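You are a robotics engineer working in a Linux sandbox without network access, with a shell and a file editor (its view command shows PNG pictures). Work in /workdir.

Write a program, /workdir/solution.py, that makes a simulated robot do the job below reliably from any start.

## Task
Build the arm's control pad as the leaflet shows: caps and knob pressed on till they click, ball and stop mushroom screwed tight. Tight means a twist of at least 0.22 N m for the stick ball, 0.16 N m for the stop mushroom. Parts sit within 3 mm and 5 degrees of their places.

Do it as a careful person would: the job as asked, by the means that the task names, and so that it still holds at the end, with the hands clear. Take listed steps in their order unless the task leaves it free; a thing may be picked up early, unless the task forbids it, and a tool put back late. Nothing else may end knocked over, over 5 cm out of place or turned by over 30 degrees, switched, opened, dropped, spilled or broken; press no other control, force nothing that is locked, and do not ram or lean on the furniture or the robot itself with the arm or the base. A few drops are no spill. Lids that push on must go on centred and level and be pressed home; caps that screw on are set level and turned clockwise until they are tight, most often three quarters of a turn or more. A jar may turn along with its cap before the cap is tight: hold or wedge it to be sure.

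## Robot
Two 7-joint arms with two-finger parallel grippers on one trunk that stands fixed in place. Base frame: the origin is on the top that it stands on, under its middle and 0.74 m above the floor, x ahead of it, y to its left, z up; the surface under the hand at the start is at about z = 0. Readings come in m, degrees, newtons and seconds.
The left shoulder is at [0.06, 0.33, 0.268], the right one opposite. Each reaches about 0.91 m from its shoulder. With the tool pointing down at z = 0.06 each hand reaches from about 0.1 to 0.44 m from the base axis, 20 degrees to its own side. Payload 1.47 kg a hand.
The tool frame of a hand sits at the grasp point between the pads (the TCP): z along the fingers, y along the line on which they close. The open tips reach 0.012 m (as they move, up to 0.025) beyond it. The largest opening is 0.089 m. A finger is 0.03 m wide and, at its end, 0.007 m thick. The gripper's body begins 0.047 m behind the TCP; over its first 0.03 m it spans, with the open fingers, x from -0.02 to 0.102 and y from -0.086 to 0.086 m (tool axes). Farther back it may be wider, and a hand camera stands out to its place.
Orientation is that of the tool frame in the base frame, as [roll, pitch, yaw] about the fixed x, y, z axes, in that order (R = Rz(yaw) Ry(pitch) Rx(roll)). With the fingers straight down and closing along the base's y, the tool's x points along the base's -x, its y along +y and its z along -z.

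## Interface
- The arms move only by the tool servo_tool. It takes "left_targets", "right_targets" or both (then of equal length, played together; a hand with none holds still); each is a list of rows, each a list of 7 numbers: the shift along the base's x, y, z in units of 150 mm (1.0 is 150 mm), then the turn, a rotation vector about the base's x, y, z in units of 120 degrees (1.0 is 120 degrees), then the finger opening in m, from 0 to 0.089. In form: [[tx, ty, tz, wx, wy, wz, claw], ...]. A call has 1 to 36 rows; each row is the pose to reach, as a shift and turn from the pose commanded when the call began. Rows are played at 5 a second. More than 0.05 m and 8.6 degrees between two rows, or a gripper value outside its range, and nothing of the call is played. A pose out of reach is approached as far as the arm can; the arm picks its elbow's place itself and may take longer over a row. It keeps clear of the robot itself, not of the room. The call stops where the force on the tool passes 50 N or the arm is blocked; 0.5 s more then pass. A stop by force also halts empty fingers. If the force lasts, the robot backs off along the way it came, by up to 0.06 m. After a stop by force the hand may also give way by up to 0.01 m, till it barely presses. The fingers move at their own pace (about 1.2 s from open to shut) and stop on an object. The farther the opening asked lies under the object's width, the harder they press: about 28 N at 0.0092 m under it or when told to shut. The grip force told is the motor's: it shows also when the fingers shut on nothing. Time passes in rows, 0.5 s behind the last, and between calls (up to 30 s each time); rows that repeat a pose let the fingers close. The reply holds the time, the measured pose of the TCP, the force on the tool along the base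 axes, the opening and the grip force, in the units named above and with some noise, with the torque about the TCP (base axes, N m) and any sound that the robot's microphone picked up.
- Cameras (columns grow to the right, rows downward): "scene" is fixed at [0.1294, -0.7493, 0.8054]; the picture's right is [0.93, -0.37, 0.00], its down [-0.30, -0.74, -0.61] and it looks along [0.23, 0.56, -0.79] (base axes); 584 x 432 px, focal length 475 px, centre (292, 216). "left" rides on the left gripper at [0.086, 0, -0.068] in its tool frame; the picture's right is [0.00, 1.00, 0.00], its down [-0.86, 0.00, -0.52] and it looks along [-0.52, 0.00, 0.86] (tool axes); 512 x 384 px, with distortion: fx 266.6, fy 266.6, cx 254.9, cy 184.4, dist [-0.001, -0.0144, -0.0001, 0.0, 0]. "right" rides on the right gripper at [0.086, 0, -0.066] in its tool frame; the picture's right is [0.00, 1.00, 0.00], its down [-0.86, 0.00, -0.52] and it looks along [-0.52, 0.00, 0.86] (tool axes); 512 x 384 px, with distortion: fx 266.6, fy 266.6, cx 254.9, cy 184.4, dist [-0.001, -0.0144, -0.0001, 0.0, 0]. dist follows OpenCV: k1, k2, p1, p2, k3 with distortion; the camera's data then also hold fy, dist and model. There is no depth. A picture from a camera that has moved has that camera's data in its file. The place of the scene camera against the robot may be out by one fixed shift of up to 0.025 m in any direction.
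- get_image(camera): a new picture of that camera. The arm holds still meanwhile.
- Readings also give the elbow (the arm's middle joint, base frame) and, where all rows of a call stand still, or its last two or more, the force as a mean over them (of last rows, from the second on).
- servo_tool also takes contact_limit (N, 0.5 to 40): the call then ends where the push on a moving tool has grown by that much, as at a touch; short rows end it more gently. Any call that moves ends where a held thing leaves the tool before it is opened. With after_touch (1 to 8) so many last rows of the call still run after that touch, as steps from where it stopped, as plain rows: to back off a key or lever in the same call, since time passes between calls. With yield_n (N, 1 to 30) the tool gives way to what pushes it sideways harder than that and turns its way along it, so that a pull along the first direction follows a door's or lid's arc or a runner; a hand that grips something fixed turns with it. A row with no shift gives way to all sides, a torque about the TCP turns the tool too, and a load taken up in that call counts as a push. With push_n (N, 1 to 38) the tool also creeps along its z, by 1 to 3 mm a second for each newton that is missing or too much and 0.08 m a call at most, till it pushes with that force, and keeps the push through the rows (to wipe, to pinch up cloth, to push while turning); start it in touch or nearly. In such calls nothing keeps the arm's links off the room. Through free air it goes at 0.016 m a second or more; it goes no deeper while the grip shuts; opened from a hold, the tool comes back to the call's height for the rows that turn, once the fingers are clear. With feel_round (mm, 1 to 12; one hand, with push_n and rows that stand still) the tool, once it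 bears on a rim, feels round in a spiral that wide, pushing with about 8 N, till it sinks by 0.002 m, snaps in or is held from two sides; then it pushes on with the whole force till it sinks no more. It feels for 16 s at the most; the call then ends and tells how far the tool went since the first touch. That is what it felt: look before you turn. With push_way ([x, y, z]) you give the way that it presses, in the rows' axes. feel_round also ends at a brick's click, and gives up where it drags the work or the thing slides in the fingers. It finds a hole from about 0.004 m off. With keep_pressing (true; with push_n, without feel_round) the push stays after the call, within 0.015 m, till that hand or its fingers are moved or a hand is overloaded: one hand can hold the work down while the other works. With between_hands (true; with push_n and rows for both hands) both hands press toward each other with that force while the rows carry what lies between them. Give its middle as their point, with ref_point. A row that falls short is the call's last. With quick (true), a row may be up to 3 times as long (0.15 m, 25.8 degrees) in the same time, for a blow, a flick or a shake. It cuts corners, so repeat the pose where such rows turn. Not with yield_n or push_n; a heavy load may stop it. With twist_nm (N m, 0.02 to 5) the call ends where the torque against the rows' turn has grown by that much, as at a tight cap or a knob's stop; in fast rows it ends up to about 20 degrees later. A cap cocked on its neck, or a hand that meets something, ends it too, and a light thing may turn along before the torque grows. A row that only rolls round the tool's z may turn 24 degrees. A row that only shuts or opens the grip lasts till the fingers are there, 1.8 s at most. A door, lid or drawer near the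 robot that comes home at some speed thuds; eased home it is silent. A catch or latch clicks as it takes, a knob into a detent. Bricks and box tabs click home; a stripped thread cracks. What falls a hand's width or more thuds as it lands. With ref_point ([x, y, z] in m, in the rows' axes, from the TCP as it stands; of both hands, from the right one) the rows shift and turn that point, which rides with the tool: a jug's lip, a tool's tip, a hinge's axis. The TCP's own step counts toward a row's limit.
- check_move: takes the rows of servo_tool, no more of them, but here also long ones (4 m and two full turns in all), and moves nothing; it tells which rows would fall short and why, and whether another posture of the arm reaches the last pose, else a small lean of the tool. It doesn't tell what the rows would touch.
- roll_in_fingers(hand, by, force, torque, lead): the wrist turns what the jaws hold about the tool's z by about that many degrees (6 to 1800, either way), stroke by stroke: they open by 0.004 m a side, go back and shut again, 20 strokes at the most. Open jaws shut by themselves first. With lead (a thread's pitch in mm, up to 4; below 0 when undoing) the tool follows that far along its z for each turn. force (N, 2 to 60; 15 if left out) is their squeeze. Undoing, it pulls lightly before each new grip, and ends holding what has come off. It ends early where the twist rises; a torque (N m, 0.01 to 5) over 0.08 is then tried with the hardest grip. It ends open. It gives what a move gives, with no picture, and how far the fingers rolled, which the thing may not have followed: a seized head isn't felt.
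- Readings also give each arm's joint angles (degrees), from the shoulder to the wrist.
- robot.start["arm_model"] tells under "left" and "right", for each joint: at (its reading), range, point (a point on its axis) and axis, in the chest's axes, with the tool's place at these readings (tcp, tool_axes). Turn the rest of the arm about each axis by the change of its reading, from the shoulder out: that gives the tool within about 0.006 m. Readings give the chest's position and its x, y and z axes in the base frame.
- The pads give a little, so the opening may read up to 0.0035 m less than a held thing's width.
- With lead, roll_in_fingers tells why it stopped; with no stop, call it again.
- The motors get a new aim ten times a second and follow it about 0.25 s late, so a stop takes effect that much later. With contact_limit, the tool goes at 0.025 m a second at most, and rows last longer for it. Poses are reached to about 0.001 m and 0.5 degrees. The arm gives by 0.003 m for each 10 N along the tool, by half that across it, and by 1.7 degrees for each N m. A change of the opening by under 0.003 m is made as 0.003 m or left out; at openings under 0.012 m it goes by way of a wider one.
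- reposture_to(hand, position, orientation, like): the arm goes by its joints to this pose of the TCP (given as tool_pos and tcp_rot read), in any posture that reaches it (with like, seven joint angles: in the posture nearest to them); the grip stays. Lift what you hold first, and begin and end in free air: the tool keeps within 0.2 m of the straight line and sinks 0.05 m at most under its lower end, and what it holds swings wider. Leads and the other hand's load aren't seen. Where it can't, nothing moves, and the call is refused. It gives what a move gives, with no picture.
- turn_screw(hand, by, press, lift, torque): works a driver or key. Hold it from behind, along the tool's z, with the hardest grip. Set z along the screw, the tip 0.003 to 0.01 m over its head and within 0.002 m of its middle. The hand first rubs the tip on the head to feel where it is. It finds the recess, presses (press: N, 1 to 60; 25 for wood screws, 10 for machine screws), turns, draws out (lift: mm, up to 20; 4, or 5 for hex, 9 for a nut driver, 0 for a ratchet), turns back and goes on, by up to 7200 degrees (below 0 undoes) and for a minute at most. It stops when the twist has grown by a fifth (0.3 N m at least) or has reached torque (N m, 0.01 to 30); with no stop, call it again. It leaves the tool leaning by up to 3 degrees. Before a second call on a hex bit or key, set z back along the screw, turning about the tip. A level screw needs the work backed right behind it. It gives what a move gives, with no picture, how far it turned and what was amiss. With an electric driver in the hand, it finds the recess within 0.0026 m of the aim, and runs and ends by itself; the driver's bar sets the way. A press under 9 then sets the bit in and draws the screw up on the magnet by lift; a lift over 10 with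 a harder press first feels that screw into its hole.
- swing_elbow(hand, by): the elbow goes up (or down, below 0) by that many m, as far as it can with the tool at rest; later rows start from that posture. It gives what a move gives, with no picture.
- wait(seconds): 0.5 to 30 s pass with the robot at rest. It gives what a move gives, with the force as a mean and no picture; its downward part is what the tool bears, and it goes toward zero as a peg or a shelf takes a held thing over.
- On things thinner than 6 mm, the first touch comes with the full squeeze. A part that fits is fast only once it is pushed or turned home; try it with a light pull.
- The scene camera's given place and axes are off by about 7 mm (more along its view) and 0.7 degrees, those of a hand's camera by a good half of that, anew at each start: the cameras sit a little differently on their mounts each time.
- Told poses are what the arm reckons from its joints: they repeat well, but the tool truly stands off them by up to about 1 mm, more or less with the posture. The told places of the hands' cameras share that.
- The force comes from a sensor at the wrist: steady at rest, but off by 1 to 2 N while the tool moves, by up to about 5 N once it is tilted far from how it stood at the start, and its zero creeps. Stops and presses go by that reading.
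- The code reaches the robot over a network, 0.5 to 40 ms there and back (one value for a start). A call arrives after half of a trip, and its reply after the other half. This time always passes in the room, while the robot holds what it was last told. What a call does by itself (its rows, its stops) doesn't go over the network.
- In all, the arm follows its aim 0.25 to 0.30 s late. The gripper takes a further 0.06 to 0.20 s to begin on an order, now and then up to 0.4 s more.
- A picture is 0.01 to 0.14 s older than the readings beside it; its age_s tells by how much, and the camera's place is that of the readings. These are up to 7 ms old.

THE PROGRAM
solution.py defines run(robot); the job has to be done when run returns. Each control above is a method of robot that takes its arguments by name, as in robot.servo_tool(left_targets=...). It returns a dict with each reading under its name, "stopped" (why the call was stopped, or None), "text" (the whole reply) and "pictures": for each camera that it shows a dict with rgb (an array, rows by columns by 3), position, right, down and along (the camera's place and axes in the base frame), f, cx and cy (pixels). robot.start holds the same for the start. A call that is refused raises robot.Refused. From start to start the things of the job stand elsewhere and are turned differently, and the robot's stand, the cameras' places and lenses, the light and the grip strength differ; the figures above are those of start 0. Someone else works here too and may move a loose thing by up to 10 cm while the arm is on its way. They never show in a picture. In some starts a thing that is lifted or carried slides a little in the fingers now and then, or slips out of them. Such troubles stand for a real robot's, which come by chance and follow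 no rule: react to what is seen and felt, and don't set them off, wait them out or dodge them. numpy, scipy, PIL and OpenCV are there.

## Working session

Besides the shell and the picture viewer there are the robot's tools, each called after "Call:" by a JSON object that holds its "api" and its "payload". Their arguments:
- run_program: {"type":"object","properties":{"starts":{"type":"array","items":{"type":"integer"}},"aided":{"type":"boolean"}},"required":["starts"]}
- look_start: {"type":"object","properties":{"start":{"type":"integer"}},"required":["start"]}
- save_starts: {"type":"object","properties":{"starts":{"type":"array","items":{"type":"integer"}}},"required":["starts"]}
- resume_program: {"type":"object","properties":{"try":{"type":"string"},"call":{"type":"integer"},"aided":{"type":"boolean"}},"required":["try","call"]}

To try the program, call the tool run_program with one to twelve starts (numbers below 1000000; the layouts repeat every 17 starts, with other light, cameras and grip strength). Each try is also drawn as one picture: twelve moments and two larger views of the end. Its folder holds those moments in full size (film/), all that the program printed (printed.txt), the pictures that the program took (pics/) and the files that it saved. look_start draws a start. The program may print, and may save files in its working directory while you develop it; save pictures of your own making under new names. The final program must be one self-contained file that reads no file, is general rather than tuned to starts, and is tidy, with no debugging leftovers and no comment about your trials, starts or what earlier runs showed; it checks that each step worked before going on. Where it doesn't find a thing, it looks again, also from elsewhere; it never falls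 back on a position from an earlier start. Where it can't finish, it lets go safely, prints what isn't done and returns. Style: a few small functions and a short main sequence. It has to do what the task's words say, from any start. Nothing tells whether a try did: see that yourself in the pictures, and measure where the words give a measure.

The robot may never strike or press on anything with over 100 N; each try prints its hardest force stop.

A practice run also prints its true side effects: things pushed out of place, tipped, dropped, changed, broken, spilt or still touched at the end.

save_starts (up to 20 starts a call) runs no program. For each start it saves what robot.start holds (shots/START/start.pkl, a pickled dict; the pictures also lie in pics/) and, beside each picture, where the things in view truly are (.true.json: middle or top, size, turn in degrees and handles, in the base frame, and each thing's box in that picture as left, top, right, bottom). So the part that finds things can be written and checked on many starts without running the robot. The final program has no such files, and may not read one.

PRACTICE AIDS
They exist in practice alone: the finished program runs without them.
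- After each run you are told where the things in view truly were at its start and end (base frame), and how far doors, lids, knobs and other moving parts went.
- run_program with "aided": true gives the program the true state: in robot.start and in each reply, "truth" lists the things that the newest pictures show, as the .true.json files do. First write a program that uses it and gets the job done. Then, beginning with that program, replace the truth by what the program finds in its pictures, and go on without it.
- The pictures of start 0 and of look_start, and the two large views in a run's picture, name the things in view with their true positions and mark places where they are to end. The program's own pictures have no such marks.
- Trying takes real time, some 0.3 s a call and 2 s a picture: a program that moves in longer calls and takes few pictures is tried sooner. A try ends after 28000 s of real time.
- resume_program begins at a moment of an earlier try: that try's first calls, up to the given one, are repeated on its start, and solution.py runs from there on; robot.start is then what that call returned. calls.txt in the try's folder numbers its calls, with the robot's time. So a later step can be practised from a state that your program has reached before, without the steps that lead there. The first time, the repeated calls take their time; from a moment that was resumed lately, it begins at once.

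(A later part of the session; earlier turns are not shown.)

```bash
cd /workdir; cat tmp/e5.py; cat src/e_room.py; cat src/k_retrieve.py
```

```text
exec(open('tmp/sub.py').read())
sub('src/a_head.py',
("""ROBOT_PILLARS = [(0, 0, 48, 110), (45, 0, 32, 120), (-50, 0, 35, 130),
                 *((x + dx, y, radius, height) for x, y in BASES.values()
                   for dx, radius, height in ((0, 64, 14), (0, 48, 310), (-70, 28, 60)))]
""","""FLANGES = [(x, y, 64, 14) for x, y in BASES.values()]
ROBOT_PILLARS = [(0, 0, 48, 110), (45, 0, 32, 120), (-50, 0, 35, 130), *FLANGES,
                 *(foot for x, y in BASES.values() for foot in ((x, y, 48, 310), (x - 70, y, 28, 60)))]
"""))
sub('src/f_parts.py',
("feet = [pillar(*foot) for foot in ROBOT_PILLARS]","feet = [pillar(*foot) for foot in ROBOT_PILLARS if foot not in FLANGES]"),
("the robot's feet and mast,","the robot's tall feet and mast,"))
sub('src/j_fallen.py',
("known = bench.fittings() | bench.loose(but)",'known = bench.fittings() | bench.loose(but) | dict.fromkeys(FLANGES, CAPS["HOME"].colour)'))


# ---------------------------------------------------------------- keeping clear

def finger_points(opening):
    """Corners of both fingers, in the tool's axes."""
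    corners = ((0, 0), (0, 7), (18, 11), (32, 11), (45, 17), (58, 28), (70, 42), (70, 0))
    return np.array([(x, side * (opening / 2 + out), tip_reach(opening) - back)
                     for x in (-15, 0, 15) for side in (-1, 1) for back, out in corners])


@lru_cache(None)
def hand_points(opening):
    """Points on the outside of the fingers, the gripper and its camera, in the tool's axes."""
    camera = [(x, y, z) for x in (60, 80, 102) for y in (-24, 0, 24) for z in (-47, -90)]
    body = [(*unit(angle) * radii, z) for angle in range(0, 360, 20)
            for z, radii in ((-47, (20, 50)), (-77, (38, 80)), (-120, (70, 60)), (-200, (70, 50)), (-290, (50, 50)))]
    return np.vstack([finger_points(opening), camera, body])


def swept(path, opening):
    """The hand's points along (point, axes) rows."""
    return np.vstack([point + hand_points(opening) @ axes.T for point, axes in path])


def distance(points, pillars):
    """The least distance of the points from upright cylinders."""
    x, y, radius, height = np.transpose(pillars)
    return np.maximum(np.hypot(points[:, :1] - x, points[:, 1:2] - y) - radius, points[:, 2:] - height).min()


def spacing(points, balls):
    """The least distance of the points from balls."""
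    return (cdist(points, balls[:, :3]) - balls[:, 3]).min()


class Bench:
    """What is known of the table."""

    def __init__(self, frame):
        self.frame, self.leaflet = frame, Frame(*frame.to_base([0, 180, 0])[:2], frame.yaw)
        self.done, self.parts = [], []  # the steps that are done, and the loose parts that stand upright
        self.unseen, self.doubted = [], []  # spots still to be looked at, and places where a part was not to be had
        self.blocked = []  # grips that failed, with their places
        self.stray, self.lost = None, []  # the kind and last place of a part that may have fallen, and kinds not found

    def wanted(self):
        return [kind for kind, _ in STEPS[len(self.done):]]

    def misses(self, kind):
        return sum(part.kind is kind for part in self.parts) < self.wanted().count(kind)

    def near_base(self):
        return min(BASES.values(), key=lambda base: np.linalg.norm(base - self.frame[:2]))

    def spots(self, room):
        """Points on the table round the console, nearest first, that have this much room."""
        points = self.frame.to_base(grid((480, 330), 30.0).reshape(-1, 3))
        free = [point for point in points if min(self.clearance(point), distance(point[None], ROBOT_PILLARS)) >= room]
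        return sorted(free, key=lambda point: np.linalg.norm(point[:2] - self.frame[:2]))

    def doubt(self, part):
        """Marks the table round a part as the next to be looked at. The second time, the part counts as stray."""
        if any(np.linalg.norm(place - part.place) < 20 for place in self.doubted):
            self.stray = part.kind, part.place
        near = [spot for spot in self.spots(15) if np.linalg.norm(spot[:2] - part.place) < 130]
        self.unseen = sorted(near, key=lambda spot: np.linalg.norm(spot[:2] - part.place)) + self.unseen
        self.doubted.append(part.place)

    def forget(self, place):
        self.parts = [part for part in self.parts if np.linalg.norm(part.place - place) > 12]

    def was_blocked(self, place, grip):
        return any(np.linalg.norm(where - place) < 10 and np.allclose(failed[:3], grip[:3], atol=2)
                   for where, failed in self.blocked)

    def floor(self, points):
        """The height of the table or of the console's top under the points."""
        return TOP * (abs(self.frame.from_base(points)[..., :2]) < HALF).all(-1)

    def post(self, name, height=0.0):
        return self.frame.to_base([*POSTS[name], height])

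    def posts(self):
        """The posts with all that goes on them, as x, y, radius and height."""
        return [(*self.post(name)[:2], *FULL[name]) for name in POSTS]

    def fittings(self):
        """The bare posts and the parts fitted so far, as x, y, radius and height, each with its colour."""
        bare = {(*self.post(name)[:2], radius, height): BLACK if radius > 10 else GREY
                for name in POSTS for radius, height in BARE[name]}
        return bare | {(*self.post(name)[:2], kind.radius, kind.home + kind.height): kind.colour
                       for kind, name in self.done}

    def loose(self, but=None):
        """The loose parts but for the one at a place, as x, y, radius and height, each with its colour."""
        return {(*part.place, part.kind.radius, part.kind.height): part.kind.colour for part in self.parts
                if but is None or np.linalg.norm(part.place - but) > 12}

    def clearance(self, points, but=None, posts=None):
        """How far the points stay from all that stands on the table, and from the walls."""
        points = np.reshape(points, (-1, 3))
        u, v, z = self.frame.from_base(points).T
        console = np.max([abs(u) - HALF[0], abs(v) - HALF[1], z - TOP], axis=0)
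        along, behind, _ = self.leaflet.from_base(points).T
        face = np.minimum(0.59 * z, 0.36 * z + 28) - 0.81 * (behind + 4)  # with more to spare high up
        leaflet = np.max([abs(along) - 235, face, z - 280], axis=0)
        shelf = np.max([u + 150, 310 - v, 380 - z], axis=0)
        side = max(750, self.frame.from_base([*BASES["right"], 0])[0] + 265)
        walls, pillars = min(385 - v.max(), side - u.max()), [*(posts or self.posts()), *self.loose(but)]
        return min(console.min(), leaflet.min(), shelf.min(), walls, distance(points, pillars))


def room(arm, bench, postures, with_hand=True):
    """How far the arm stays from the room and from the rest of the robot in these postures."""
    other_hand = [(*arm.other.at - back * arm.other.axes[:, 2], 100) for back in (60, 140, 220)]
    balls = np.vstack([MAST, arm.other.chain.links(arm.other.joints), other_hand])
    links = np.vstack([arm.chain.links(joints) for joints in postures])
    least = min(bench.clearance(links[:, :3]), spacing(links[:, :3], balls)) - links[0, 3]
    if not with_hand or least < -10:
        return least
    hand = swept([(points[-1], axes) for points, _, axes in map(arm.chain.forward, postures)], round(arm.gap))
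    return min(least, bench.clearance(hand), distance(hand, ROBOT_PILLARS), spacing(hand, balls))


def between(stops, step):
    """The postures from the first stop through the others, with no joint turning by more than the step."""
    weights = np.array([1, 1, 1, 1, 1, 1, 0.25])
    legs = [np.linspace(last, first, int(max(abs(last - first) * weights) / step) + 1, endpoint=False)[::-1]
            for first, last in pairwise(stops) if max(abs(last - first)) > 0.01]
    return np.vstack(legs or stops[-1:])


def postures(arm, bench, goal, *further):
    """Joint angles with room at the goal, from which the further poses are in reach; the plainest first."""
    for swivel in (0, 30, -30, 55, -55):
        ends = [arm.chain.solve(pose, swivel) for pose in (goal, *further)]
        if any(joints is None for joints in ends) or ends[0][3] > FOLDED:
            continue
        if min(room(arm, bench, ends[:1]), room(arm, bench, ends, with_hand=False)) > 3:
            yield ends[0]


def waypoints(arm, goal):
    """Postures by which a way may lead: over its ends, drawn in toward the base, and then anywhere between."""
    ends, chance = (arm.pose(), goal), np.random.default_rng(0)
    for height, pose in product((230, 330, 420), ends):
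        yield arm.chain.solve(pose._replace(height=height)) if height > pose.height else None
    for radius, height, pose in product((300, 200), (TRAVEL, 230, 330), ends):
        yield arm.chain.solve(Pose(radius, pose.azimuth, height, 180, 0))
    first, last = sorted(pose.azimuth for pose in ends)
    for _ in range(100):
        pose = Pose(*chance.uniform((130, first - 15, 110, 90, -25), (400, last + 15, 500, 270, 25)))
        yield arm.chain.solve(pose, chance.uniform(-70, 70))


def route(arm, bench, goal, posture):
    """Postures at which to stop on a clear way to the goal, or None. Ways grow from both ends till two meet."""
    def extended(ways, joints):
        ways = sorted((way + [joints] for way in ways), key=lambda way: len(between(way, 3)))
        return next((way for way in ways[:4] if room(arm, bench, between(way[-2:], 3)) >= least), None)

    least = min(14, room(arm, bench, [arm.joints]), room(arm, bench, [posture])) - 2
    outward, inward = [[arm.joints]], [[posture]]
    if way := extended(outward, posture):
        return between(way, 55)
    for joints in waypoints(arm, goal):
        if joints is not None and room(arm, bench, [joints]) >= least:
            there, back = extended(outward, joints), extended(inward, joints)
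            if there and back:
                return between(there + back[-2::-1], 55)
            outward += [there] if there else []
            inward += [back] if back else []
    return None


def travel(arm, bench, goal, *further):
    """Goes to the goal if there is a way, and tells whether there is."""
    for posture in islice(postures(arm, bench, goal, *further), 2):
        if (stops := route(arm, bench, goal, posture)) is not None:
            try:
                for joints in stops[:-1]:
                    points, _, axes = arm.chain.forward(joints)
                    arm.swing(joints, points[-1], axes)
                arm.swing(posture, *goal.cartesian(arm.base))
                return True
            except arm.robot.Refused:
                if arm.aim[2] < 200:
                    arm.shift(30 * UP)
    return False


def park(arm, bench):
    """Takes the hand high up, clear of the table and of the other arm."""
    ahead = bearing(bench.frame[:2] - arm.base)
    goals = (Pose(330, ahead + turn, 900, 180, -100) for turn in (0, -30, 30))
    if arm.at[2] < 700 and not any(travel(arm, bench, goal) for goal in goals):
        raise Trouble(f"the {arm.side} arm cannot make way")


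# ---------------------------------------------------------------- standing a fallen part up

def look_round(main, bench, kind, target, height, leans=(0,)):
    """Views of a point from four sides, and the parts in the colour of a missing one that seem to stand there.
    The bench takes in no new part of that kind, for it may be upside down or on its side."""
    arm = min((main, main.other), key=lambda arm: max(np.linalg.norm(target[:2] - arm.base), 640))
    known = [part for part in bench.parts if part.kind is kind]
    views = [view for lean, roll in product(leans, (45, 135, 225, 315))
             if (view := look_at(arm, bench, target, [(height + more - lean / 2, roll, lean) for more in (0, 85)]))]
    seen = distinct(part for view in views for part in see_parts(view, bench) if part.kind.colour in alike(kind))
    bench.parts = known + [part for part in bench.parts if part.kind is not kind]
    return views, [part for part in seen if all(np.linalg.norm(part.place - other.place) > 12 for other in known)]


def guesses(main, bench, kind, place):
    """Points at which a stray part may lie, looked for further and further from a place."""
    spots = [*place, 0] + grid((780, 780), 260.0).reshape(-1, 3)
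    for spot in sorted(spots, key=lambda spot: np.linalg.norm(spot[:2] - place)):
        if (abs(bench.frame.from_base(spot)[:2]) < (560, 400)).all():
            views, seen = look_round(main, bench, kind, spot, 220)
            yield from (np.r_[part.place, 12] for part in seen if part.kind is kind)
            yield from scan(views, bench, kind, spot) if len(views) > 1 else ()
            yield from (np.r_[part.place, 12] for part in seen if part.kind is not kind)


def find_stray(main, bench, kind, place):
    """A part of this kind that has to be stood on the table, or None if all stand there or none is found."""
    for guess in guesses(main, bench, kind, place):
        views, seen = look_round(main, bench, kind, guess, max(135, guess[2] + 90), (0, 40) if kind is BALL else (0,))
        rivals = {kind, *(part.kind for part in bench.parts if np.linalg.norm(part.place - guess[:2]) < 12)}
        fits = [fit_closely(views, bench, rival, guess) for rival in rivals if len(views) > 1]
        fallen = max(fits, key=lambda fit: fit.score, default=None)
        if fallen and fallen.kind is kind and fallen.score > (0.45 if kind is SLEEVE else 0.55):
            bench.forget(fallen.middle[:2])
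            seen = [part for part in seen if part.kind is kind and np.linalg.norm(part.place - fallen.middle[:2]) < 4]
            if not seen or 20 < fallen.tilt < (160 if kind.bore else 200):
                return fallen
            bench.parts += seen
            if not bench.misses(kind) or np.linalg.norm(seen[0].place - place) < 25:
                return None
    bench.lost.append(kind)
    return None


def stray_hold(fallen, heading, lean):
    """A merit for gripping a stray part with the tool turned so, the part's width there and the lean at which it is
    then upright. Gripped across its axis it can be turned up; by its ends, or a ball anyhow, it can only be moved."""
    along, across = unit(fallen.tilt)[1] * unit(fallen.way - heading)
    if abs(across) > 0.95 and fallen.kind is not BALL:
        return -150, fallen.kind.height, lean
    turn = 180 if fallen.kind.bore else 360
    upright = (bearing([unit(fallen.tilt)[0], along]) + lean + 10 + turn / 2) % turn - 10 - turn / 2
    merit = -100 * abs(across) ** 1.5 if abs(across) < 0.3 or fallen.kind is BALL else -np.inf
    return merit, 2 * fallen.kind.radius, upright


def stray_holds(bench, fallen):
    """Grips on a stray part, each with a merit, the part's middle in the tool's axes and the hold that it gives.
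    The best let the hand set the part down upright, and without a drop, by leaning the other way."""
    kind = fallen.kind
    headings = [*fallen.way + np.arange(0, 360, 15), *bench.frame.yaw + np.arange(0, 360, 90)]
    for heading, lean in product(headings, (-55, -45, -30, -15, 0, 15, 25, 35)):
        worth, width, upright = stray_hold(fallen, heading, lean)
        for shift, depth in product((0, 7, -7, 11, -11), (9, 6, 3, 3 * (kind is BALL))) if worth > -np.inf else ():
            middle = np.array([shift, 0, tip_reach(width) - depth])
            held = Held(kind, middle + kind.height / 2 * np.insert(unit(upright)[::-1], 1, 0), upright, width)
            last = last_leans(held)[0]
            drop = max(0, -np.subtract(*undersides(held, last))) * (kind is not DISC)
            merit = (worth + 3 * min(depth, 6) - max(abs(upright - last), 10) - 1.5 * drop
                     - 0.1 * (abs(lean) + abs(last) + shift ** 2))
            yield from ((merit + spare / 2, Grip(heading, lean, shift, spare), middle, held) for spare in (16, 8))


def stray_grips(arm, bench, fallen):
    """The best grips on a stray part that leave room for the hand: each with its pose and the hold that it gives."""
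    holds, given = sorted(stray_holds(bench, fallen), key=lambda hold: -hold[0]), []
    for _, grip, middle, held in holds:
        point = fallen.middle - pointing(grip.roll, grip.lean) @ middle
        pose = arm.pose_at(point, (grip.roll - bearing(point[:2] - arm.base)) % 360, grip.lean)
        if 25 < pose.roll < 335 and grip[:2] not in given and not bench.was_blocked(fallen.middle[:2], grip):
            path = [pose.cartesian(arm.base, back) for back in range(0, 41, 10)]
            points = np.vstack([swept(path, held.gap + spare) for spare in (0, grip.spare)])
            if min(points[:, 2].min(), hand_room(bench, points, fallen.middle[:2], bench.fittings())) > 1.2:
                given.append(grip[:2])
                yield grip, pose, held


def take_stray(main, bench, fallen):
    """Tries to take a stray part. Gives the arm that holds it, or None."""
    for arm in (main, main.other):
        if np.linalg.norm(fallen.middle[:2] - arm.base) > 800:
            continue
        for grip, pose, held in islice(stray_grips(arm, bench, fallen), 40):
            park(arm.other, bench)
            if approach(arm, bench, pose):
                bench.blocked.append((fallen.middle[:2], grip))
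                arm.grip(held.gap + grip.spare)
                arm.move(*pose.cartesian(arm.base), step=4, contact_limit=4)
                if arm.at[2] < pose.height + 3:
                    narrowest = min(held.kind.width, held.gap)
                    arm.grip(narrowest - 15)
                    arm.held = held._replace(gap=arm.gap)
                    if narrowest - 3.5 < arm.gap < held.gap + 3.5 and comes_free(arm):
                        return arm
                    let_go(arm, grip.spare)
                return lift(arm)
    raise Hopeless(f"the {fallen.kind.name} lies where no hand gets at it")


def retrieve(main, bench):
    """Finds a part that may have fallen, and turns it till it stands upright on the table."""
    for _ in range(12):
        if not (bench.stray and bench.misses(bench.stray[0]) and (fallen := find_stray(main, bench, *bench.stray))):
            bench.stray = None
            return
        bench.stray = fallen.kind, fallen.middle[:2]
        if arm := take_stray(main, bench, fallen):
            bench.stray = set_down(arm, bench)
    raise Hopeless(f"the {fallen.kind.name} cannot be stood upright")
```

```bash
cd /workdir; cat src/a_head.py src/a_kinds.py src/z_main.py; cat src/g_find.py
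```

```text
"""Builds the arm's control pad: rings, caps, knob, collar, mushroom, disc, sleeve and ball.

The arm nearer to the console reads its printed labels to locate it and to calibrate its camera. Then,
step by step, it looks for the part, takes it, checks it in the fingers, slips it onto its post, presses
or screws it home and looks at the result. The other arm brings over what the first cannot reach.
A part that slips out of the fingers is looked for, stood upright on the table and taken again.

Lengths are in millimetres and angles in degrees. Places on the console are given as (u, v):
u to the right and v away from a reader of its labels, from the middle of its top.
"""
from collections import namedtuple
from contextlib import suppress
from functools import lru_cache
from itertools import accumulate, cycle, islice, pairwise, product

import cv2
import numpy as np
from numpy.lib.stride_tricks import sliding_window_view
from scipy.ndimage import gaussian_filter1d
from scipy.optimize import least_squares
from scipy.spatial.distance import cdist
from scipy.spatial.transform import Rotation

UP = np.array([0.0, 0.0, 1.0])
WIDE = 89.0  # the largest opening of the fingers
TRAVEL = 140.0  # the height at which a hand carries a part
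FOLDED, STRETCHED = 175.5, 16.0  # the angles of the elbow and of the wrist beyond which an arm may get stuck

# The robot: where its arms stand, its feet as (x, y, radius, height) and its mast as balls (x, y, z, radius).
BASES = {"left": np.array([60.0, 330.0]), "right": np.array([60.0, -330.0])}
FLANGES = [(x, y, 64, 14) for x, y in BASES.values()]
ROBOT_PILLARS = [(0, 0, 48, 110), (45, 0, 32, 120), (-50, 0, 35, 130), *FLANGES,
                 *(foot for x, y in BASES.values() for foot in ((x, y, 48, 310), (x - 70, y, 28, 60)))]
MAST = np.array([*((-0.27 * (z - 120), 0, z, 26) for z in range(120, 721, 30)), (-120, 0, 800, 110)])

# The console: half its length and width, the height of its top, its posts (with the radii and heights
# that they take up with all their parts and bare) and its printed labels.
HALF, TOP = np.array([145.0, 80.0]), 36.0
POSTS = {"HOME": (0, 21), "SLOW": (50, 21), "GRIP": (0, -37), "DROP": (50, -37), "TURN": (100, -37),
         "SPEED": (-62, 51), "STOP": (112, 35), "MOVE": (-85, -23)}
FULL = dict.fromkeys(POSTS, (17, 66)) | {"SPEED": (11, 61), "STOP": (24, 78), "MOVE": (21, 102)}
BARE = dict.fromkeys(POSTS, [(12, 42), (7, 52)]) | {"SPEED": [(7, 51)], "STOP": [(11.5, 48), (7, 60)],
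                                                    "MOVE": [(7, 80)]}
LABELS = {"HOME": (0, -3), "SLOW": (50, -3), "GRIP": (0, -61), "DROP": (50, -61), "TURN": (100, -61),
          "SPEED": (-62, 32), "MOVE": (-85, -55)}
LABEL_HALF = np.array([20.0, 5.5])
LETTER_WIDTHS = {"I": 3.06, "LT": 6.72, "EPSV": 7.34, "DHNRU": 7.94, "GO": 8.56, "M": 9.16, "W": 10.38}


class Trouble(Exception):
    """A step did not work and may be tried again."""


class Hopeless(Exception):
    """The job cannot be finished."""


def unit(angle):
    return np.array([np.cos(np.radians(angle)), np.sin(np.radians(angle))])


def bearing(vector):
    return np.degrees(np.arctan2(vector[1], vector[0]))


def turn_z(angle):
    return Rotation.from_euler("z", angle, degrees=True).as_matrix()


def grid(half, step):
    """Points (u, v, 0) of a rectangle round the origin, as rows by columns by 3."""
    u, v = np.meshgrid(*(np.arange(-round(h / step), round(h / step) + 1) * step for h in half))
    return np.dstack([u, v, 0 * u])


class Frame(namedtuple("Frame", "x y yaw")):
    """Where the console or the leaflet stands."""

    def to_base(self, points):
        return np.asarray(points) @ turn_z(self.yaw).T + [self.x, self.y, 0]

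    def from_base(self, points):
        return (np.asarray(points) - [self.x, self.y, 0]) @ turn_z(self.yaw)


class Kind(namedtuple("Kind", "name colour profile bore width tips rim seat home")):
    """A sort of part: its outside and its through hole as (radius, height) corners;
    its width and the height of the fingertips where it is gripped; and the height of its underside
    where it meets its post, where it rests by its weight and where it is home."""

    @property
    def radius(self):
        return max(radius for radius, _ in self.profile)

    @property
    def height(self):
        return self.profile[-1][1]

    @property
    def corners(self):
        return (self.profile[0][0], 0), *self.profile


def cap(name, colour):
    return Kind(f"{name} cap", colour, ((10.6, 0), (14.7, 6.8), (14.7, 16.9), (12, 20)), (),
                width=30, tips=9, rim=52, seat=47, home=45)


WOOD, GREY, BLACK = (160, 122, 88), (135, 148, 144), (44, 40, 37)
RING = Kind("ring", BLACK, ((16.8, 0.2), (17, 10.7), (15.7, 12)), ((12.5, 0.4), (12.3, 10.4)),
            width=34, tips=2, rim=41.5, seat=36, home=36)
CAPS = {"HOME": cap("white", (180, 178, 175)), "SLOW": cap("purple", (97, 46, 139)),
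        "GRIP": cap("green", (37, 114, 31)), "DROP": cap("amber", (155, 104, 15)), "TURN": cap("blue", (29, 71, 128))}
KNOB = Kind("knob", (180, 90, 35), ((11, 0.2), (11, 17.5), (8.6, 20)), (),
            width=22, tips=5, rim=51, seat=42, home=40)
COLLAR = Kind("collar", (171, 134, 25), ((23.6, 0.8), (23.7, 10.6), (22.6, 12.5)), ((11.5, 11.5), (11.5, 11.6)),
              width=47, tips=2, rim=48, seat=36, home=36)
MUSHROOM = Kind("mushroom", (133, 26, 19), ((11.4, 0), (19.9, 11.4), (20, 20.3), (16.5, 23.9), (9, 26), (0, 27)), (),
                width=40, tips=12, rim=60, seat=53, home=49.5)
DISC = Kind("dust disc", BLACK, ((20.8, 0), (21, 2.3), (10.2, 12)), (),
            width=21, tips=3, rim=70, seat=36, home=36)
SLEEVE = Kind("sleeve", WOOD, ((7.6, 20.5), (7, 22)), ((5.25, 20.3), (6, 21.8)),
              width=15.5, tips=8, rim=70, seat=48, home=48)
SPHERE = tuple((17.1 * np.cos(angle), 15 + 17.1 * np.sin(angle)) for angle in np.linspace(-1.05, 1.57, 20))
BALL = Kind("ball", (26, 101, 89), SPHERE, (),
            width=34.5, tips=7, rim=80, seat=72.5, home=69)

# The leaflet's steps, as the part and the post that it goes on.
STEPS = [*((RING, post) for post in CAPS), *((kind, post) for post, kind in CAPS.items()), (KNOB, "SPEED"),
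         (COLLAR, "STOP"), (MUSHROOM, "STOP"), (DISC, "MOVE"), (SLEEVE, "MOVE"), (BALL, "MOVE")]
KINDS = list(dict.fromkeys(kind for kind, _ in STEPS))
COLOURS = [*dict.fromkeys(kind.colour for kind in KINDS), GREY]
THREADS = {MUSHROOM: (1.25, 0.16), BALL: (1.0, 0.22)}  # the pitch, and the twist in N m that counts as tight


# ---------------------------------------------------------------- the job

def recover(arm, bench):
    """Lifts the hand clear and stands what it still holds on the table. Notes where its part may be now."""
    arm.sync()
    if arm.held and arm.gap < arm.held.gap - 5:
        bench.stray, arm.held = (arm.held.kind, arm.at[:2]), None
    lift(arm)
    if arm.held:
        bench.stray = set_down(arm, bench)


def do_step(arm, bench, kind, post):
    """Brings a part onto its post and makes it fast. A part that has stayed on the post is taken up there."""
    at_post = False
    for _ in range(12):
        try:
            for each in (arm, arm.other):
                recover(each, bench)
            if at_post := at_post and sits_on(arm, bench, kind, post):
                grip_on_post(arm, bench, kind, post)
            else:
                retrieve(arm, bench)
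                fetch(arm, bench, kind)
            if not at_post or comes_free(arm):
                at_post, arm.clicked, arm.rolled, bench.stray = True, False, 0, (kind, bench.post(post)[:2])
                check_hold(arm, go_over(arm, bench, post))
                slip_on(arm, bench, post)
            if fasten(arm) and sits_on(arm, bench, kind, post):
                bench.done, bench.stray = [*bench.done, (kind, post)], None
                return
            raise Trouble(f"the {kind.name} is not home yet")
        except (Trouble, arm.robot.Refused) as trouble:
            print(f"Trying again: {trouble}.")
    raise Hopeless(f"the {kind.name} does not get home on the {post} post")


def stand_clear(arm, bench):
    """Lets go of what the hand still holds, without dropping it, and takes the hand out of the way."""
    with suppress(Trouble, Hopeless, arm.robot.Refused):
        recover(arm, bench)
    with suppress(Trouble, Hopeless, arm.robot.Refused):
        if arm.held:
            arm.shift(-arm.aim[2] * UP, step=4, contact_limit=4)
            let_go(arm, 16)
        if arm.aim[2] < 200:
            arm.shift((200 - arm.aim[2]) * UP)
        park(arm, bench)


def run(robot):
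    arms, bench = [Arm(robot, side) for side in BASES], None
    arms[0].other, arms[1].other = arms[::-1]
    try:
        arm, bench = survey(robot, arms)
        for kind, post in STEPS:
            do_step(arm, bench, kind, post)
        print("The control pad is built.")
    except (Hopeless, robot.Refused) as reason:
        left = STEPS[len(bench.done) if bench else 0:]
        print(f"Stopped: {reason}. Not done:", ", ".join(f"{kind.name} on {post}" for kind, post in left))
    for arm in arms if bench else ():
        stand_clear(arm, bench)


# ---------------------------------------------------------------- finding the console

def viewing(arm, target, height, roll, lean=0):
    """The pose at this height, roll and lean in which the camera has the target before the fingers."""
    heading, (behind, above, _) = bearing(target[:2] - arm.base) + roll, turn_z(-lean) @ [86, 68, 0]
    ahead = np.tan(np.radians(21.8 + lean)) * (height + above - target[2])
    return arm.pose_at(np.r_[target[:2] + unit(heading) * (behind - ahead), height], roll, lean)


def look_at(arm, bench, target, stances):
    """A view of a point from the first height, roll and lean that the arm can take, or None."""
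    park(arm.other, bench)
    arm.grip(WIDE)
    goals = (viewing(arm, target, *stance) for stance in stances)
    there = any(travel(arm, bench, goal._replace(radius=np.clip(goal.radius, 195, 620))) for goal in goals)
    return arm.look() if there else None


def find_console(robot, arms):
    """The arm nearer to the console, and the bench with the console's rough place."""
    for roll in (180, 110, 250):
        for guess in guess_consoles(View(robot.get_image(camera="scene")["pictures"]["scene"])):
            bench = Bench(guess)
            arm = next(arm for arm in arms if arm.base is bench.near_base())
            with suppress(Trouble):
                park(arm.other, bench)
                if travel(arm, bench, viewing(arm, guess.to_base([0, 0, TOP]), 260, roll)):
                    bench.frame = locate_console(arm.look(), guess, least=3)
                    if bench.frame:
                        return arm, bench
    raise Hopeless("the console is not in sight")


def find_leaflet(views, frame, step=2.0):
    """The middle of the leaflet's foot: a straight edge behind the console at which the wood ends."""
    kernel = -np.sign(grid((212, 10), step)[..., 1])
    masks, found = [1 - own_fingers(view) for view in views], []
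    for yaw in frame.yaw + np.arange(-12, 12.1, 1.0):
        points = Frame(*frame.to_base([0, 205, 0])[:2], yaw).to_base(grid((330, 70), step))
        total, count = np.zeros((2, *points.shape[:2]))
        for view, mask in zip(views, masks):
            pixels = view.project(points)
            seen = view.inside(pixels) * view.sample(pixels, mask)
            total, count = total + seen * warmth(view.sample(pixels)), count + seen
        warm = (total + 0.01 * total.sum() / count.sum()) / (count + 0.01)
        warm = np.clip(warm, *np.percentile(warm, [20, 75]))
        score, shift = summit(cv2.matchTemplate(np.float32(warm), np.float32(kernel), cv2.TM_CCORR))
        found.append((score, Frame(*Frame(*points.mean((0, 1))[:2], yaw).to_base([*shift * step, 0])[:2], yaw)))
    return max(found)[1]


def calibrate(arm, bench):
    """Looks at the console from all round to learn how the hand's camera really sits."""
    views = []
    for roll, heights in zip((45, 135, 225, 315), cycle([(220, 130), (130, 220)])):
        for height in heights:
            if travel(arm, bench, viewing(arm, bench.frame.to_base([0, -15, TOP]), height, roll)):
                views.append(arm.look())
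    bench.frame, arm.mount = fit_mount(views, bench.frame, arm.mount)
    bench.leaflet = find_leaflet([view.mounted(arm.mount) for view in views], bench.frame)
    bench.unseen = bench.spots(15)
    for view in views:
        see_parts(view, bench)


def survey(robot, arms):
    """The arm that works on the console, and the bench with all that it has seen."""
    for _ in range(4):
        arm, bench = find_console(robot, arms)
        with suppress(Trouble):
            calibrate(arm, bench)
            return arm, bench
    raise Hopeless("the console's place cannot be measured")


def search(main, bench, kind):
    """A part of this kind that was seen, looking where no picture has shown the table yet if there is none."""
    for arm in (main, main.other) * 2:
        tried = []
        while not (parts := [part for part in bench.parts if part.kind is kind]):
            spots = [spot for spot in bench.unseen if np.linalg.norm(spot[:2] - arm.base) < 700
                     and all(np.linalg.norm(spot - done) > 80 for done in tried)]
            if not spots:
                break
            tried.append(spots[0])
            if view := look_at(arm, bench, spots[0], product([220], (180, 100, 260))):
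                see_parts(view, bench)
        if parts:
            return parts[0]
        if arm is not main:
            bench.unseen = bench.spots(15)
    bench.stray = kind, bench.frame[:2]
    raise (Hopeless if kind in bench.lost else Trouble)(f"no {kind.name} stands on the table")
```

```bash
cd /workdir; cat src/f_parts.py; cat src/h_pick.py
```

```text
# ---------------------------------------------------------------- seeing parts

Part = namedtuple("Part", "kind place score")
AROUND = unit(np.arange(0, 360, 2.0)).T
WAYS = AROUND[::3]
WARM = [KNOB.colour, COLLAR.colour, CAPS["DROP"].colour]
# The tops of the pale parts: how bright they look (-1 to 1) at some radii.
PALE_TOPS = {SLEEVE: ((3.5, 6.3, 7, 9), (-1, 1, 1, 0)), CAPS["HOME"]: ((12.5, 15.5), (1, 0))}


def tint(rgb):
    """Red against green, green against blue, and some brightness. Its differences don't depend on the light."""
    return np.log(np.asarray(rgb, np.float32) + 12) @ np.float32([[1, 0, 0.12], [-1, 1, 0.12], [0, -1, 0.12]])


def cover(view, *bodies):
    """A mask of the pixels taken up by convex bodies, each given by points."""
    mask = np.zeros(view.rgb.shape[:2], np.float32)
    for points in bodies:
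        pixels = view.project(points[(points - view.origin) @ view.axes[:, 2] > 15])
        if len(pixels):
            cv2.fillConvexPoly(mask, cv2.convexHull(np.round(pixels).astype(np.int32)), 1)
    return cv2.dilate(mask, np.ones((5, 5)))


def own_fingers(view):
    """A mask of the pixels that the fingers hide."""
    points = finger_points(view.gap)
    return cover(view, *(view.tool + points[points[:, 1] * side > 0] @ view.tool_axes.T for side in (-1, 1)))


def circle(radius, height):
    return np.c_[radius * AROUND, np.full(len(AROUND), height)]


def outline(view, kind, foot):
    """Points of a part, from its foot, that lie on its outline, and the ways out of the part there, in pixels."""
    def extremes(points):
        pixels = view.project(foot + points)
        best = (pixels @ WAYS.T).argmax(0)
        return points[best], pixels[best]

    points, normals = [extremes(np.vstack([circle(*corner) for corner in kind.profile]))[0]], [WAYS]
    if kind.bore:
        ends = [extremes(circle(*corner)) for corner in kind.bore]
        for (rim, pixels), (_, other) in (ends, ends[::-1]):
            shown = (pixels @ WAYS.T <= (other * WAYS).sum(1)).all(1)
            points.append(rim[shown])
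            normals.append(-WAYS[shown])
    return np.vstack(points), np.vstack(normals)


def edges(view, pixels, normals, reach):
    """Steps along each normal, and how sharply the colour changes at each of them. Hue counts more than shade."""
    steps = np.arange(-reach - 2, reach + 2.1, 0.5)
    strip = view.sample(pixels[:, None] + steps[:, None] * normals[:, None])
    change = gaussian_filter1d(1.6 * strip - strip.mean(-1, keepdims=True), 1.5, axis=1, order=1)
    return steps[4:-4], np.linalg.norm(change, axis=-1)[:, 4:-4]


def common_offsets(sharp, normals, reach):
    """The offsets along the normals, and their weights, if the whole outline is shifted onto the sharpest edges."""
    shifts = grid((reach, reach), 0.5)[..., :2].reshape(-1, 2)
    shifts = shifts[np.linalg.norm(shifts, axis=1) <= reach]
    columns = np.round(2 * (shifts @ normals.T + reach)).astype(int)
    return normals @ shifts[np.sqrt(sharp)[np.arange(len(sharp)), columns].sum(1).argmax()], np.ones(len(sharp))


def own_offsets(steps, sharp):
    """The offset of the sharpest edge along each normal, and how sharp it is."""
    best = sharp[:, 1:-1].argmax(1) + 1
    before, peak, after = (sharp[np.arange(len(sharp)), best + k] for k in (-1, 0, 1))
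    fraction = (before - after) / np.minimum(4 * (before - 2 * peak + after), -1e-6)
    return steps[best] + np.clip(fraction, -0.5, 0.5), peak


def fit_part(view, kind, foot, hidden, slack, spread):
    """Fits an upright part's outline to the picture, starting up to slack pixels off. Spread tells how
    freely it may shift along x, y and z. Gives its foot and the share of the outline that was found."""
    def errors(x):
        off = ((view.project(foot + x[:3] + points) - pixels) * normals).sum(1) + x[3] - offsets
        return np.r_[off * weights, x / [*spread, 0.25] * 0.4]

    x, fit = np.zeros(4), None
    for reach in (slack, 2, 2):
        points, normals = outline(view, kind, foot + x[:3])
        pixels = view.project(foot + x[:3] + points)
        shown = view.inside(pixels, 3) & (view.sample(pixels[None], hidden)[0] < 0.5)
        if shown.mean() < 0.25:
            return foot, 0.0
        points, normals, pixels = points[shown], normals[shown], pixels[shown]
        steps, sharp = edges(view, pixels, normals, reach)
        if fit is None:
            offsets, weights = common_offsets(sharp, normals, reach)
        else:
            offsets, peak = own_offsets(steps, sharp)
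            weights = np.minimum(peak / (np.median(peak) + 1e-6), 1)
        fit = least_squares(errors, x, loss="soft_l1", f_scale=0.25, xtol=1e-3)
        x = fit.x
    return foot + x[:3], np.mean((np.abs(fit.fun[:-4]) < 0.6 * weights) & (peak > 2))


def pillar(x, y, radius, height):
    """Points round an upright cylinder, from the table up or, for a tall one, from the console's top."""
    return np.vstack([circle(radius, z) for z in np.linspace(0 if height < TOP else TOP, height, 5)]) + [x, y, 0]


def hidden_room(view, bench):
    """A mask of the fingers, the robot's tall feet and mast, the leaflet, and all that lies beyond the table."""
    leaflet = bench.leaflet.to_base([(u, 0.73 * z, z) for u in range(-210, 211, 20) for z in range(0, 271, 15)])
    mast = np.vstack([circle(radius, z) + [x, y, 0] for x, y, z, radius in MAST[:-1]])
    beyond = 1 - cover(view, bench.frame.to_base(grid((560, 360), 20.0).reshape(-1, 3)))
    feet = [pillar(*foot) for foot in ROBOT_PILLARS if foot not in FLANGES]
    return np.max([beyond, own_fingers(view), cover(view, leaflet, mast, *feet)], axis=0)


def hidden_table(view, bench):
    """A mask of all that is not the table or a loose part on it."""
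    console = np.vstack([bench.frame.to_base(grid(HALF, 5.0).reshape(-1, 3) + [0, 0, z]) for z in (0, TOP)])
    return np.maximum(hidden_room(view, bench), cover(view, console, *(pillar(*post) for post in bench.posts())))


def sort_colours(view, table, colours):
    """For each pixel the nearest of the colours, judged against the table round it."""
    plain = np.where(table[..., None], view.rgb, np.median(view.rgb[table], axis=0)).astype(np.uint8)
    light = cv2.resize(cv2.medianBlur(plain[::4, ::4].copy(), 31), plain.shape[1::-1])
    seen = tint(cv2.GaussianBlur(view.rgb, (0, 0), 0.7) * WOOD / (light + 1.0))
    shades = tint([np.multiply(colour, shade) + glare for colour in colours for shade, glare in looks(colour)])
    return ((shades ** 2).sum(1) - 2 * seen @ shades.T).argmin(-1) // 4


def looks(colour):
    """How much of a colour, and how much white with it, may be seen in shade and in glare."""
    if colour in (WOOD, GREY):
        return (0.62, 0), (0.8, 0), (1, 0), (1.2, 0)
    return ((0.8, 0), (0.9, 0), (1, 0), (1.2, 0)) if min(colour) > 100 else ((0.55, 0), (1, 0), (1.15, -10), (1, 40))


def on_plane(view, pixel, height):
    """The point on the table under where a pixel's ray crosses this height."""
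    bent = np.reshape((pixel - view.centre) / view.focal, (1, 1, 2))
    ray = view.axes @ [*cv2.undistortPoints(bent, np.eye(3), np.array(view.dist, float)).ravel(), 1]
    return (view.origin + ray * (height - view.origin[2]) / min(ray[2], -1e-3)) * [1, 1, 0]


def coloured_patches(view, kind, mask):
    """Where parts of this kind would stand to make the patches of a mask."""
    for contour in cv2.findContours(np.uint8(mask), cv2.RETR_EXTERNAL, cv2.CHAIN_APPROX_SIMPLE)[0]:
        patch = cv2.moments(cv2.convexHull(contour))
        if patch["m00"] > 60:
            foot = on_plane(view, np.array([patch["m10"], patch["m01"]]) / patch["m00"], kind.height / 2)
            rim = view.project(foot + outline(view, kind, foot)[0][:len(WAYS)])
            if 0.5 < patch["m00"] / (cv2.contourArea(np.float32(rim)) + 1) < 1.7:
                yield foot


def pale_tops(view):
    """Where the white cap and the sleeve may stand, each with a score.
    Their sides look like the table, so only their tops tell."""
    points = grid((320, 320), 1.0) + [*view.origin[:2], 20.5]
    pixels, found = view.project(points), {}
    pale = view.sample(pixels) @ np.float32([-0.3, 0.3, 1])
    for kind, (radii, shades) in PALE_TOPS.items():
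        pattern = np.float32(np.interp(np.linalg.norm(grid([radii[-1] + 2] * 2, 1.0), axis=-1), radii, shades))
        score, strength = (cv2.matchTemplate(np.pad(pale, len(pattern) // 2), pattern, method)
                           for method in (cv2.TM_CCOEFF_NORMED, cv2.TM_CCOEFF))
        peaks = (score == cv2.dilate(score, np.ones((17, 17)))) & (score > 0.55)
        peaks &= strength > 8 * pattern.std() * pattern.size
        found[kind] = list(zip(points[peaks] * [1, 1, 0], score[peaks]))
    return found


def judge(view, kind, foot, colours, hidden, pale_score=0):
    """The part that best fits the picture near this foot, with a score for its outline and its colour."""
    def share_of(classes, pixels):
        return view.sample(pixels[None], np.float32(having(colours, classes)))

    scale = view.focal[0] / np.linalg.norm(foot - view.origin)
    foot, share = fit_part(view, kind, foot, hidden, round(scale * (1 if pale_score else 4)) + 1, (20, 20, 0.5))
    middle = np.mean(kind.profile, axis=0)[1]
    place = on_plane(view, view.project(foot + middle * UP), middle)[:2]
    if kind is SLEEVE:
        alone = share_of([WOOD], view.project(foot + circle(14, kind.height))).mean() > 0.6
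        return Part(kind, place, pale_score * alone)
    points, normals = outline(view, kind, foot)
    inner, outer = (share_of(alike(kind), view.project(foot + points) + off * scale * normals) for off in (-2, 4))
    tops = [colour for colour in alike(kind) if (colour == KNOB.colour) == (kind is KNOB)]
    top = share_of(tops, view.project(foot + circle(0.8 * kind.radius, min(kind.height - 2, 20)))).mean()
    score = np.sqrt(share * (pale_score or np.mean(inner * (1 - outer))))
    return Part(kind, place, score if top > (0.8 if pale_score else 0.25) else 0.0)


def having(colours, classes):
    """A mask of the pixels that were sorted into one of these colours."""
    return np.isin(colours, [COLOURS.index(colour) for colour in classes])


def alike(kind):
    """The colours into which a part of this kind may be sorted."""
    return WARM if kind.colour in WARM else [kind.colour]


def see_kind(view, kind, colours, tops, hidden, due):
    """The parts of one kind in a view. One that is due at a place is also seen against the things behind it."""
    spots = tops.get(kind, ((foot, 0) for foot in coloured_patches(view, kind, having(colours, alike(kind)) > hidden)))
    for foot, pale_score in spots:
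        if due and due.kind is kind and np.linalg.norm(foot[:2] - due.place) < 8:
            yield judge(view, kind, foot, colours, own_fingers(view), pale_score)
        elif np.linalg.norm(foot - view.origin) < 480 and in_sight(view, kind, foot, hidden):
            yield judge(view, kind, foot, colours, hidden, pale_score)
    if due and due.kind is kind and kind not in tops:
        yield judge(view, kind, np.r_[due.place, 0], colours, own_fingers(view))


def in_sight(view, kind, foot, hidden):
    pixels = view.project(foot + circle(kind.radius, kind.height))
    return view.inside(pixels, 3).all() and view.sample(pixels[None], hidden).mean() < 0.1


def see_parts(view, bench, due=None):
    """The parts that stand on the table in this view. The bench remembers them, and where the view has looked."""
    hidden = hidden_table(view, bench)
    if hidden.mean() > 0.995:
        return []
    colours, tops = sort_colours(view, hidden < 0.5, COLOURS[:-1]), pale_tops(view)
    kinds = [kind for kind in KINDS if kind in bench.wanted()]
    seen = distinct(part for kind in kinds for part in see_kind(view, kind, colours, tops, hidden, due)
                    if part.score > 0.5 and distance(np.array([[*part.place, -50]]), ROBOT_PILLARS) > 8)
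    fresh = [part._replace(score=part.score * 200 / np.linalg.norm([*part.place, 0] - view.origin)) for part in seen]
    bench.parts = distinct(fresh + [part._replace(score=0.9 * part.score) for part in bench.parts
                                    if part.kind in kinds])
    bench.unseen = [spot for spot in bench.unseen
                    if np.linalg.norm(spot - view.origin) > 380 or not in_sight(view, MUSHROOM, spot, hidden)]
    return seen


def distinct(parts):
    """The best of the parts that would overlap."""
    kept = []
    for part in sorted(parts, key=lambda part: -part.score * (0.6 if part.kind is SLEEVE else 1)):
        if all(np.linalg.norm(part.place - other.place) > 0.9 * (part.kind.radius + other.kind.radius)
               for other in kept):
            kept.append(part)
    return kept


# ---------------------------------------------------------------- taking a part

# A grip: the tool's roll and lean, how far off the fingers' middle the part is, and how much wider than it they open.
Grip = namedtuple("Grip", "roll lean shift spare")
# A part in the fingers: its foot in the tool's axes, the lean at which it is upright, and the opening that it leaves.
Held = namedtuple("Held", "kind foot lean gap")
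SLANTS = ((0, 0), (10, 0), (0, 7), (15, 0), (10, 7), (20, 0), (15, 7), (25, 0), (25, -3), (20, 7), (25, 7),
          (30, 0), (30, -5))


def grip_pose(arm, kind, place, grip, rise=0.0):
    """The pose in which the fingers have a standing part between them, or so much higher along the fingers."""
    heading = unit(bearing(place - arm.base) + grip.roll)
    cos, sin = unit(grip.lean)
    back = tip_reach(kind.width) + rise / cos
    point = np.r_[place - heading * (back * sin + grip.shift), max(kind.tips, 2 + 15 * abs(sin)) + back * cos]
    aside = (bearing(place - arm.base) - bearing(point[:2] - arm.base) + 180) % 360 - 180
    return arm.pose_at(point, grip.roll + aside, grip.lean)


def raised(point, axes):
    """The point at the height of travel from which the hand comes down: along its fingers, unless they lean far."""
    return point + (TRAVEL - point[2]) * (axes[:, 2] / axes[2, 2] if axes[2, 2] < -0.85 else UP)


def approach(arm, bench, pose):
    """Goes to where the hand can come down into this pose, if there is a way, and tells whether there is."""
    point = raised(*pose.cartesian(arm.base))
    aside = (pose.azimuth - bearing(point[:2] - arm.base) + 180) % 360 - 180
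    return travel(arm, bench, arm.pose_at(point, pose.roll + aside, pose.lean), pose)


def lift(arm):
    """Takes the hand back up to the height of travel, as far as the arm can."""
    if arm.aim[2] < TRAVEL - 5 and not arm.move(raised(arm.aim, arm.aim_axes)) and arm.stopped:
        raise Trouble(f"the {arm.side} hand was stopped on its way up ({arm.stopped})")


def hand_room(bench, points, but=None, posts=None):
    return min(bench.clearance(points, but, posts), distance(points, ROBOT_PILLARS), spacing(points, MAST))


def grip_room(arm, bench, kind, place, grip):
    """How far the hand stays from all other things while it takes a part in this way."""
    path = [grip_pose(arm, kind, place, grip, rise).cartesian(arm.base) for rise in (0, 15, 40)]
    return hand_room(bench, np.vstack([swept(path, kind.width + spare) for spare in (0, grip.spare)]), place)


def grips(arm, bench, part):
    """Ways to take a part, the best first. Close to the arm's base or to something tall the fingers have to lean."""
    def in_reach(grip):
        wrist, _ = grip_pose(arm, part.kind, part.place, grip).cartesian(arm.base, back=240)
        return nearest < np.linalg.norm(wrist[:2] - arm.base) < 700 and not bench.was_blocked(part.place, grip)

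    for nearest, (lean, shift) in product((207, 165), SLANTS):
        if (15 + shift) * unit(lean)[1] > part.kind.height - 6.2:
            continue
        options = {Grip(roll, lean * way, shift * way, spare)
                   for roll, way, spare in product(range(30, 331, 10), (1, -1), (22, 16, 10))}
        rooms = {grip: grip_room(arm, bench, part.kind, part.place, grip) for grip in options if in_reach(grip)}
        merits = {grip: min(free, 20) + 0.6 * grip.spare - 0.03 * abs(grip.roll - 180)
                  for grip, free in rooms.items() if free > 1.5}
        given = []
        for grip in sorted(merits, key=merits.get, reverse=True):
            if len(given) < 3 and all(abs(grip.roll - roll) > 45 for roll in given):
                given.append(grip.roll)
                yield grip


def hover(arm, bench, part):
    """Goes over a part with open fingers. Gives the grip that it is ready for, or None if the arm has none."""
    for grip in grips(arm, bench, part):
        park(arm.other, bench)
        if approach(arm, bench, grip_pose(arm, part.kind, part.place, grip)):
            arm.grip(part.kind.width + grip.spare)
            return grip
    return None


def seen_again(arm, bench, part, grip):
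    """The part as the camera shows it now, provided that the grip still suits it."""
    bench.forget(part.place)
    there = [seen for seen in see_parts(arm.look(), bench, part) if np.linalg.norm(seen.place - part.place) < 10]
    if not there or there[0].kind is not part.kind:
        bench.doubt(part)
        raise Trouble(f"the {part.kind.name} is not where it was seen")
    if grip_room(arm, bench, part.kind, there[0].place, grip) < 1:
        raise Trouble(f"something is in the way beside the {part.kind.name}")
    return there[0]


def take(arm, bench, part, grip):
    """Grips the part from the hovering pose, notes how it sits in the fingers, and lifts it."""
    kind = part.kind
    for rise, care in ((36, {}), (0, {"step": 4, "contact_limit": 5})):
        part = seen_again(arm, bench, part, grip)
        point, axes = grip_pose(arm, kind, part.place, grip, rise).cartesian(arm.base)
        if not arm.move(point, axes, **care) or np.linalg.norm(arm.at - point) > 3:
            bench.blocked.append((part.place, grip))
            raise Trouble(f"the fingers did not get down beside the {kind.name}")
    arm.grip(kind.width - 15)
    bench.forget(part.place)
    if abs(arm.gap - kind.width) > 3.5:
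        arm.grip(kind.width + grip.spare)
        bench.doubt(part)
        raise Trouble(f"the fingers did not shut on the {kind.name}")
    arm.held = Held(kind, (np.r_[part.place, 0] - arm.at) @ arm.axes * [1, 0, 1], grip.lean, arm.gap)
    lift(arm)


def comes_free(arm):
    """Pulls lightly at the gripped part. Lifts it if it follows, and tells whether it does."""
    start = arm.aim
    if not arm.shift(7 * UP, step=0.6, contact_limit=3.5):
        arm.move(start)
        return False
    arm.shift(30 * UP, step=3, contact_limit=5)
    lift(arm)
    return True


def let_go(arm, spare):
    kind, arm.held = arm.held.kind, None
    arm.grip(max(kind.width, arm.gap) + spare)


def foot_of(arm):
    return arm.at + arm.axes @ arm.held.foot


def last_leans(held):
    """The leans at which a part may be set down, the most upright first. The dust disc falls back if it is
    let go on its edge, so for it the hand leans further, though the camera then keeps it off the table."""
    limits = (-55, 62 if held.kind is DISC else 35), (-40, 25), (-20, 15)
    return list(dict.fromkeys(min(max(held.lean, least), most) for least, most in limits))


def undersides(held, lean):
    """The heights of the hand's lowest point and of the held part's, from the TCP, at this lean."""
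    up, (cos, sin) = -np.insert(unit(lean)[::-1], 1, 0), unit(held.lean - lean)
    part = held.foot @ up + min(height * cos - radius * abs(sin) for radius, height in held.kind.corners)
    points = hand_points(round(held.gap))
    return (points @ up - 8 * (points[:, 2] < -46)).min(), part


def free_spots(arm, bench):
    """Spots with room all round that this arm and the console's arm both reach with ease, the best first."""
    def cost(spot):
        way = np.linalg.norm(spot[:2] - arm.at[:2]) + np.linalg.norm(spot[:2] - bench.frame[:2])
        unknown = any(np.linalg.norm(spot - other) < 70 for other in bench.unseen)
        return way - 8 * min(bench.clearance(spot), 90) + 400 * unknown

    spots = [spot for spot in bench.spots(55) if spot[0] > 160 and bench.frame.from_base(spot)[1] > -240
             and min(np.linalg.norm(spot[:2] - base) for base in BASES.values()) > 240
             and max(np.linalg.norm(spot[:2] - base) for base in (arm.base, bench.near_base())) < 620]
    return [spot[:2] for spot in sorted(spots, key=cost)]


def looks_bare(arm, bench, spot):
    """Looks whether there is only table round a spot, as far as the hand and what it holds leave it in sight."""
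    view, load = arm.look(), np.array(list(product((-28, 28), (-26, 26), (0, 44))))
    table = np.maximum(hidden_table(view, bench), cover(view, arm.at + load @ arm.axes.T)) < 0.5
    if table.mean() < 0.005:
        return True
    things, pixels = table & ~having(sort_colours(view, table, COLOURS), [WOOD]), view.project(grid((45, 45), 2) + spot)
    return np.mean(view.sample(pixels, np.float32(things)) * view.inside(pixels)) < 0.015


def set_down(arm, bench):
    """Stands the held part on a free spot, as nearly upright as the hand can lean. Gives its kind and place."""
    rolls = arm.pose().roll, 180, 90, 270
    for lean, spot, roll in product(last_leans(arm.held), free_spots(arm, bench)[:30:2], rolls):
        low = arm.pose_at(np.r_[spot, -min(undersides(arm.held, lean))], roll, lean)
        points = swept([low.cartesian(arm.base, back) for back in range(0, 41, 10)], round(arm.gap + 16))
        if hand_room(bench, points) > 12 and approach(arm, bench, low) and looks_bare(arm, bench, [*spot, 6]):
            if arm.move(low.cartesian(arm.base)[0] + 8 * UP, step=4, contact_limit=5):
                arm.shift((-14 if lean < 40 else -8) * UP, step=1.0, contact_limit=2.5)
            if arm.at[2] < low.height + 16:
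                kind, place = arm.held.kind, foot_of(arm)[:2]
                let_go(arm, 16)
                lift(arm)
                return kind, place
            lift(arm)
    raise Trouble(f"there is no free spot for the {arm.held.kind.name}")


def take_any(main, bench, parts):
    """Takes the first of the parts for which one of the arms has a grip. Gives that arm."""
    for part, arm in product(parts, (main, main.other)):
        if grip := hover(arm, bench, part):
            take(arm, bench, part, grip)
            return arm
    bench.forget(parts[0].place)
    bench.doubt(parts[0])
    raise Trouble(f"the {parts[0].kind.name} is out of reach")


def fetch(main, bench, kind):
    """Takes a part of this kind with the fingers straight down. If need be, the part
    is first brought to a better spot, or its neighbours are."""
    for _ in range(4):
        part = search(main, bench, kind)
        crowd = [other for other in bench.parts if 12 < np.linalg.norm(other.place - part.place) < 80]
        arm = take_any(main, bench, [part, *crowd])
        if arm is main and arm.held.kind is kind and arm.held.lean == 0 and abs(arm.held.foot[0]) < 3.5:
            return
        bench.parts.append(Part(*set_down(arm, bench), 0.5))
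    raise Trouble(f"the {kind.name} cannot be taken from straight above")
```

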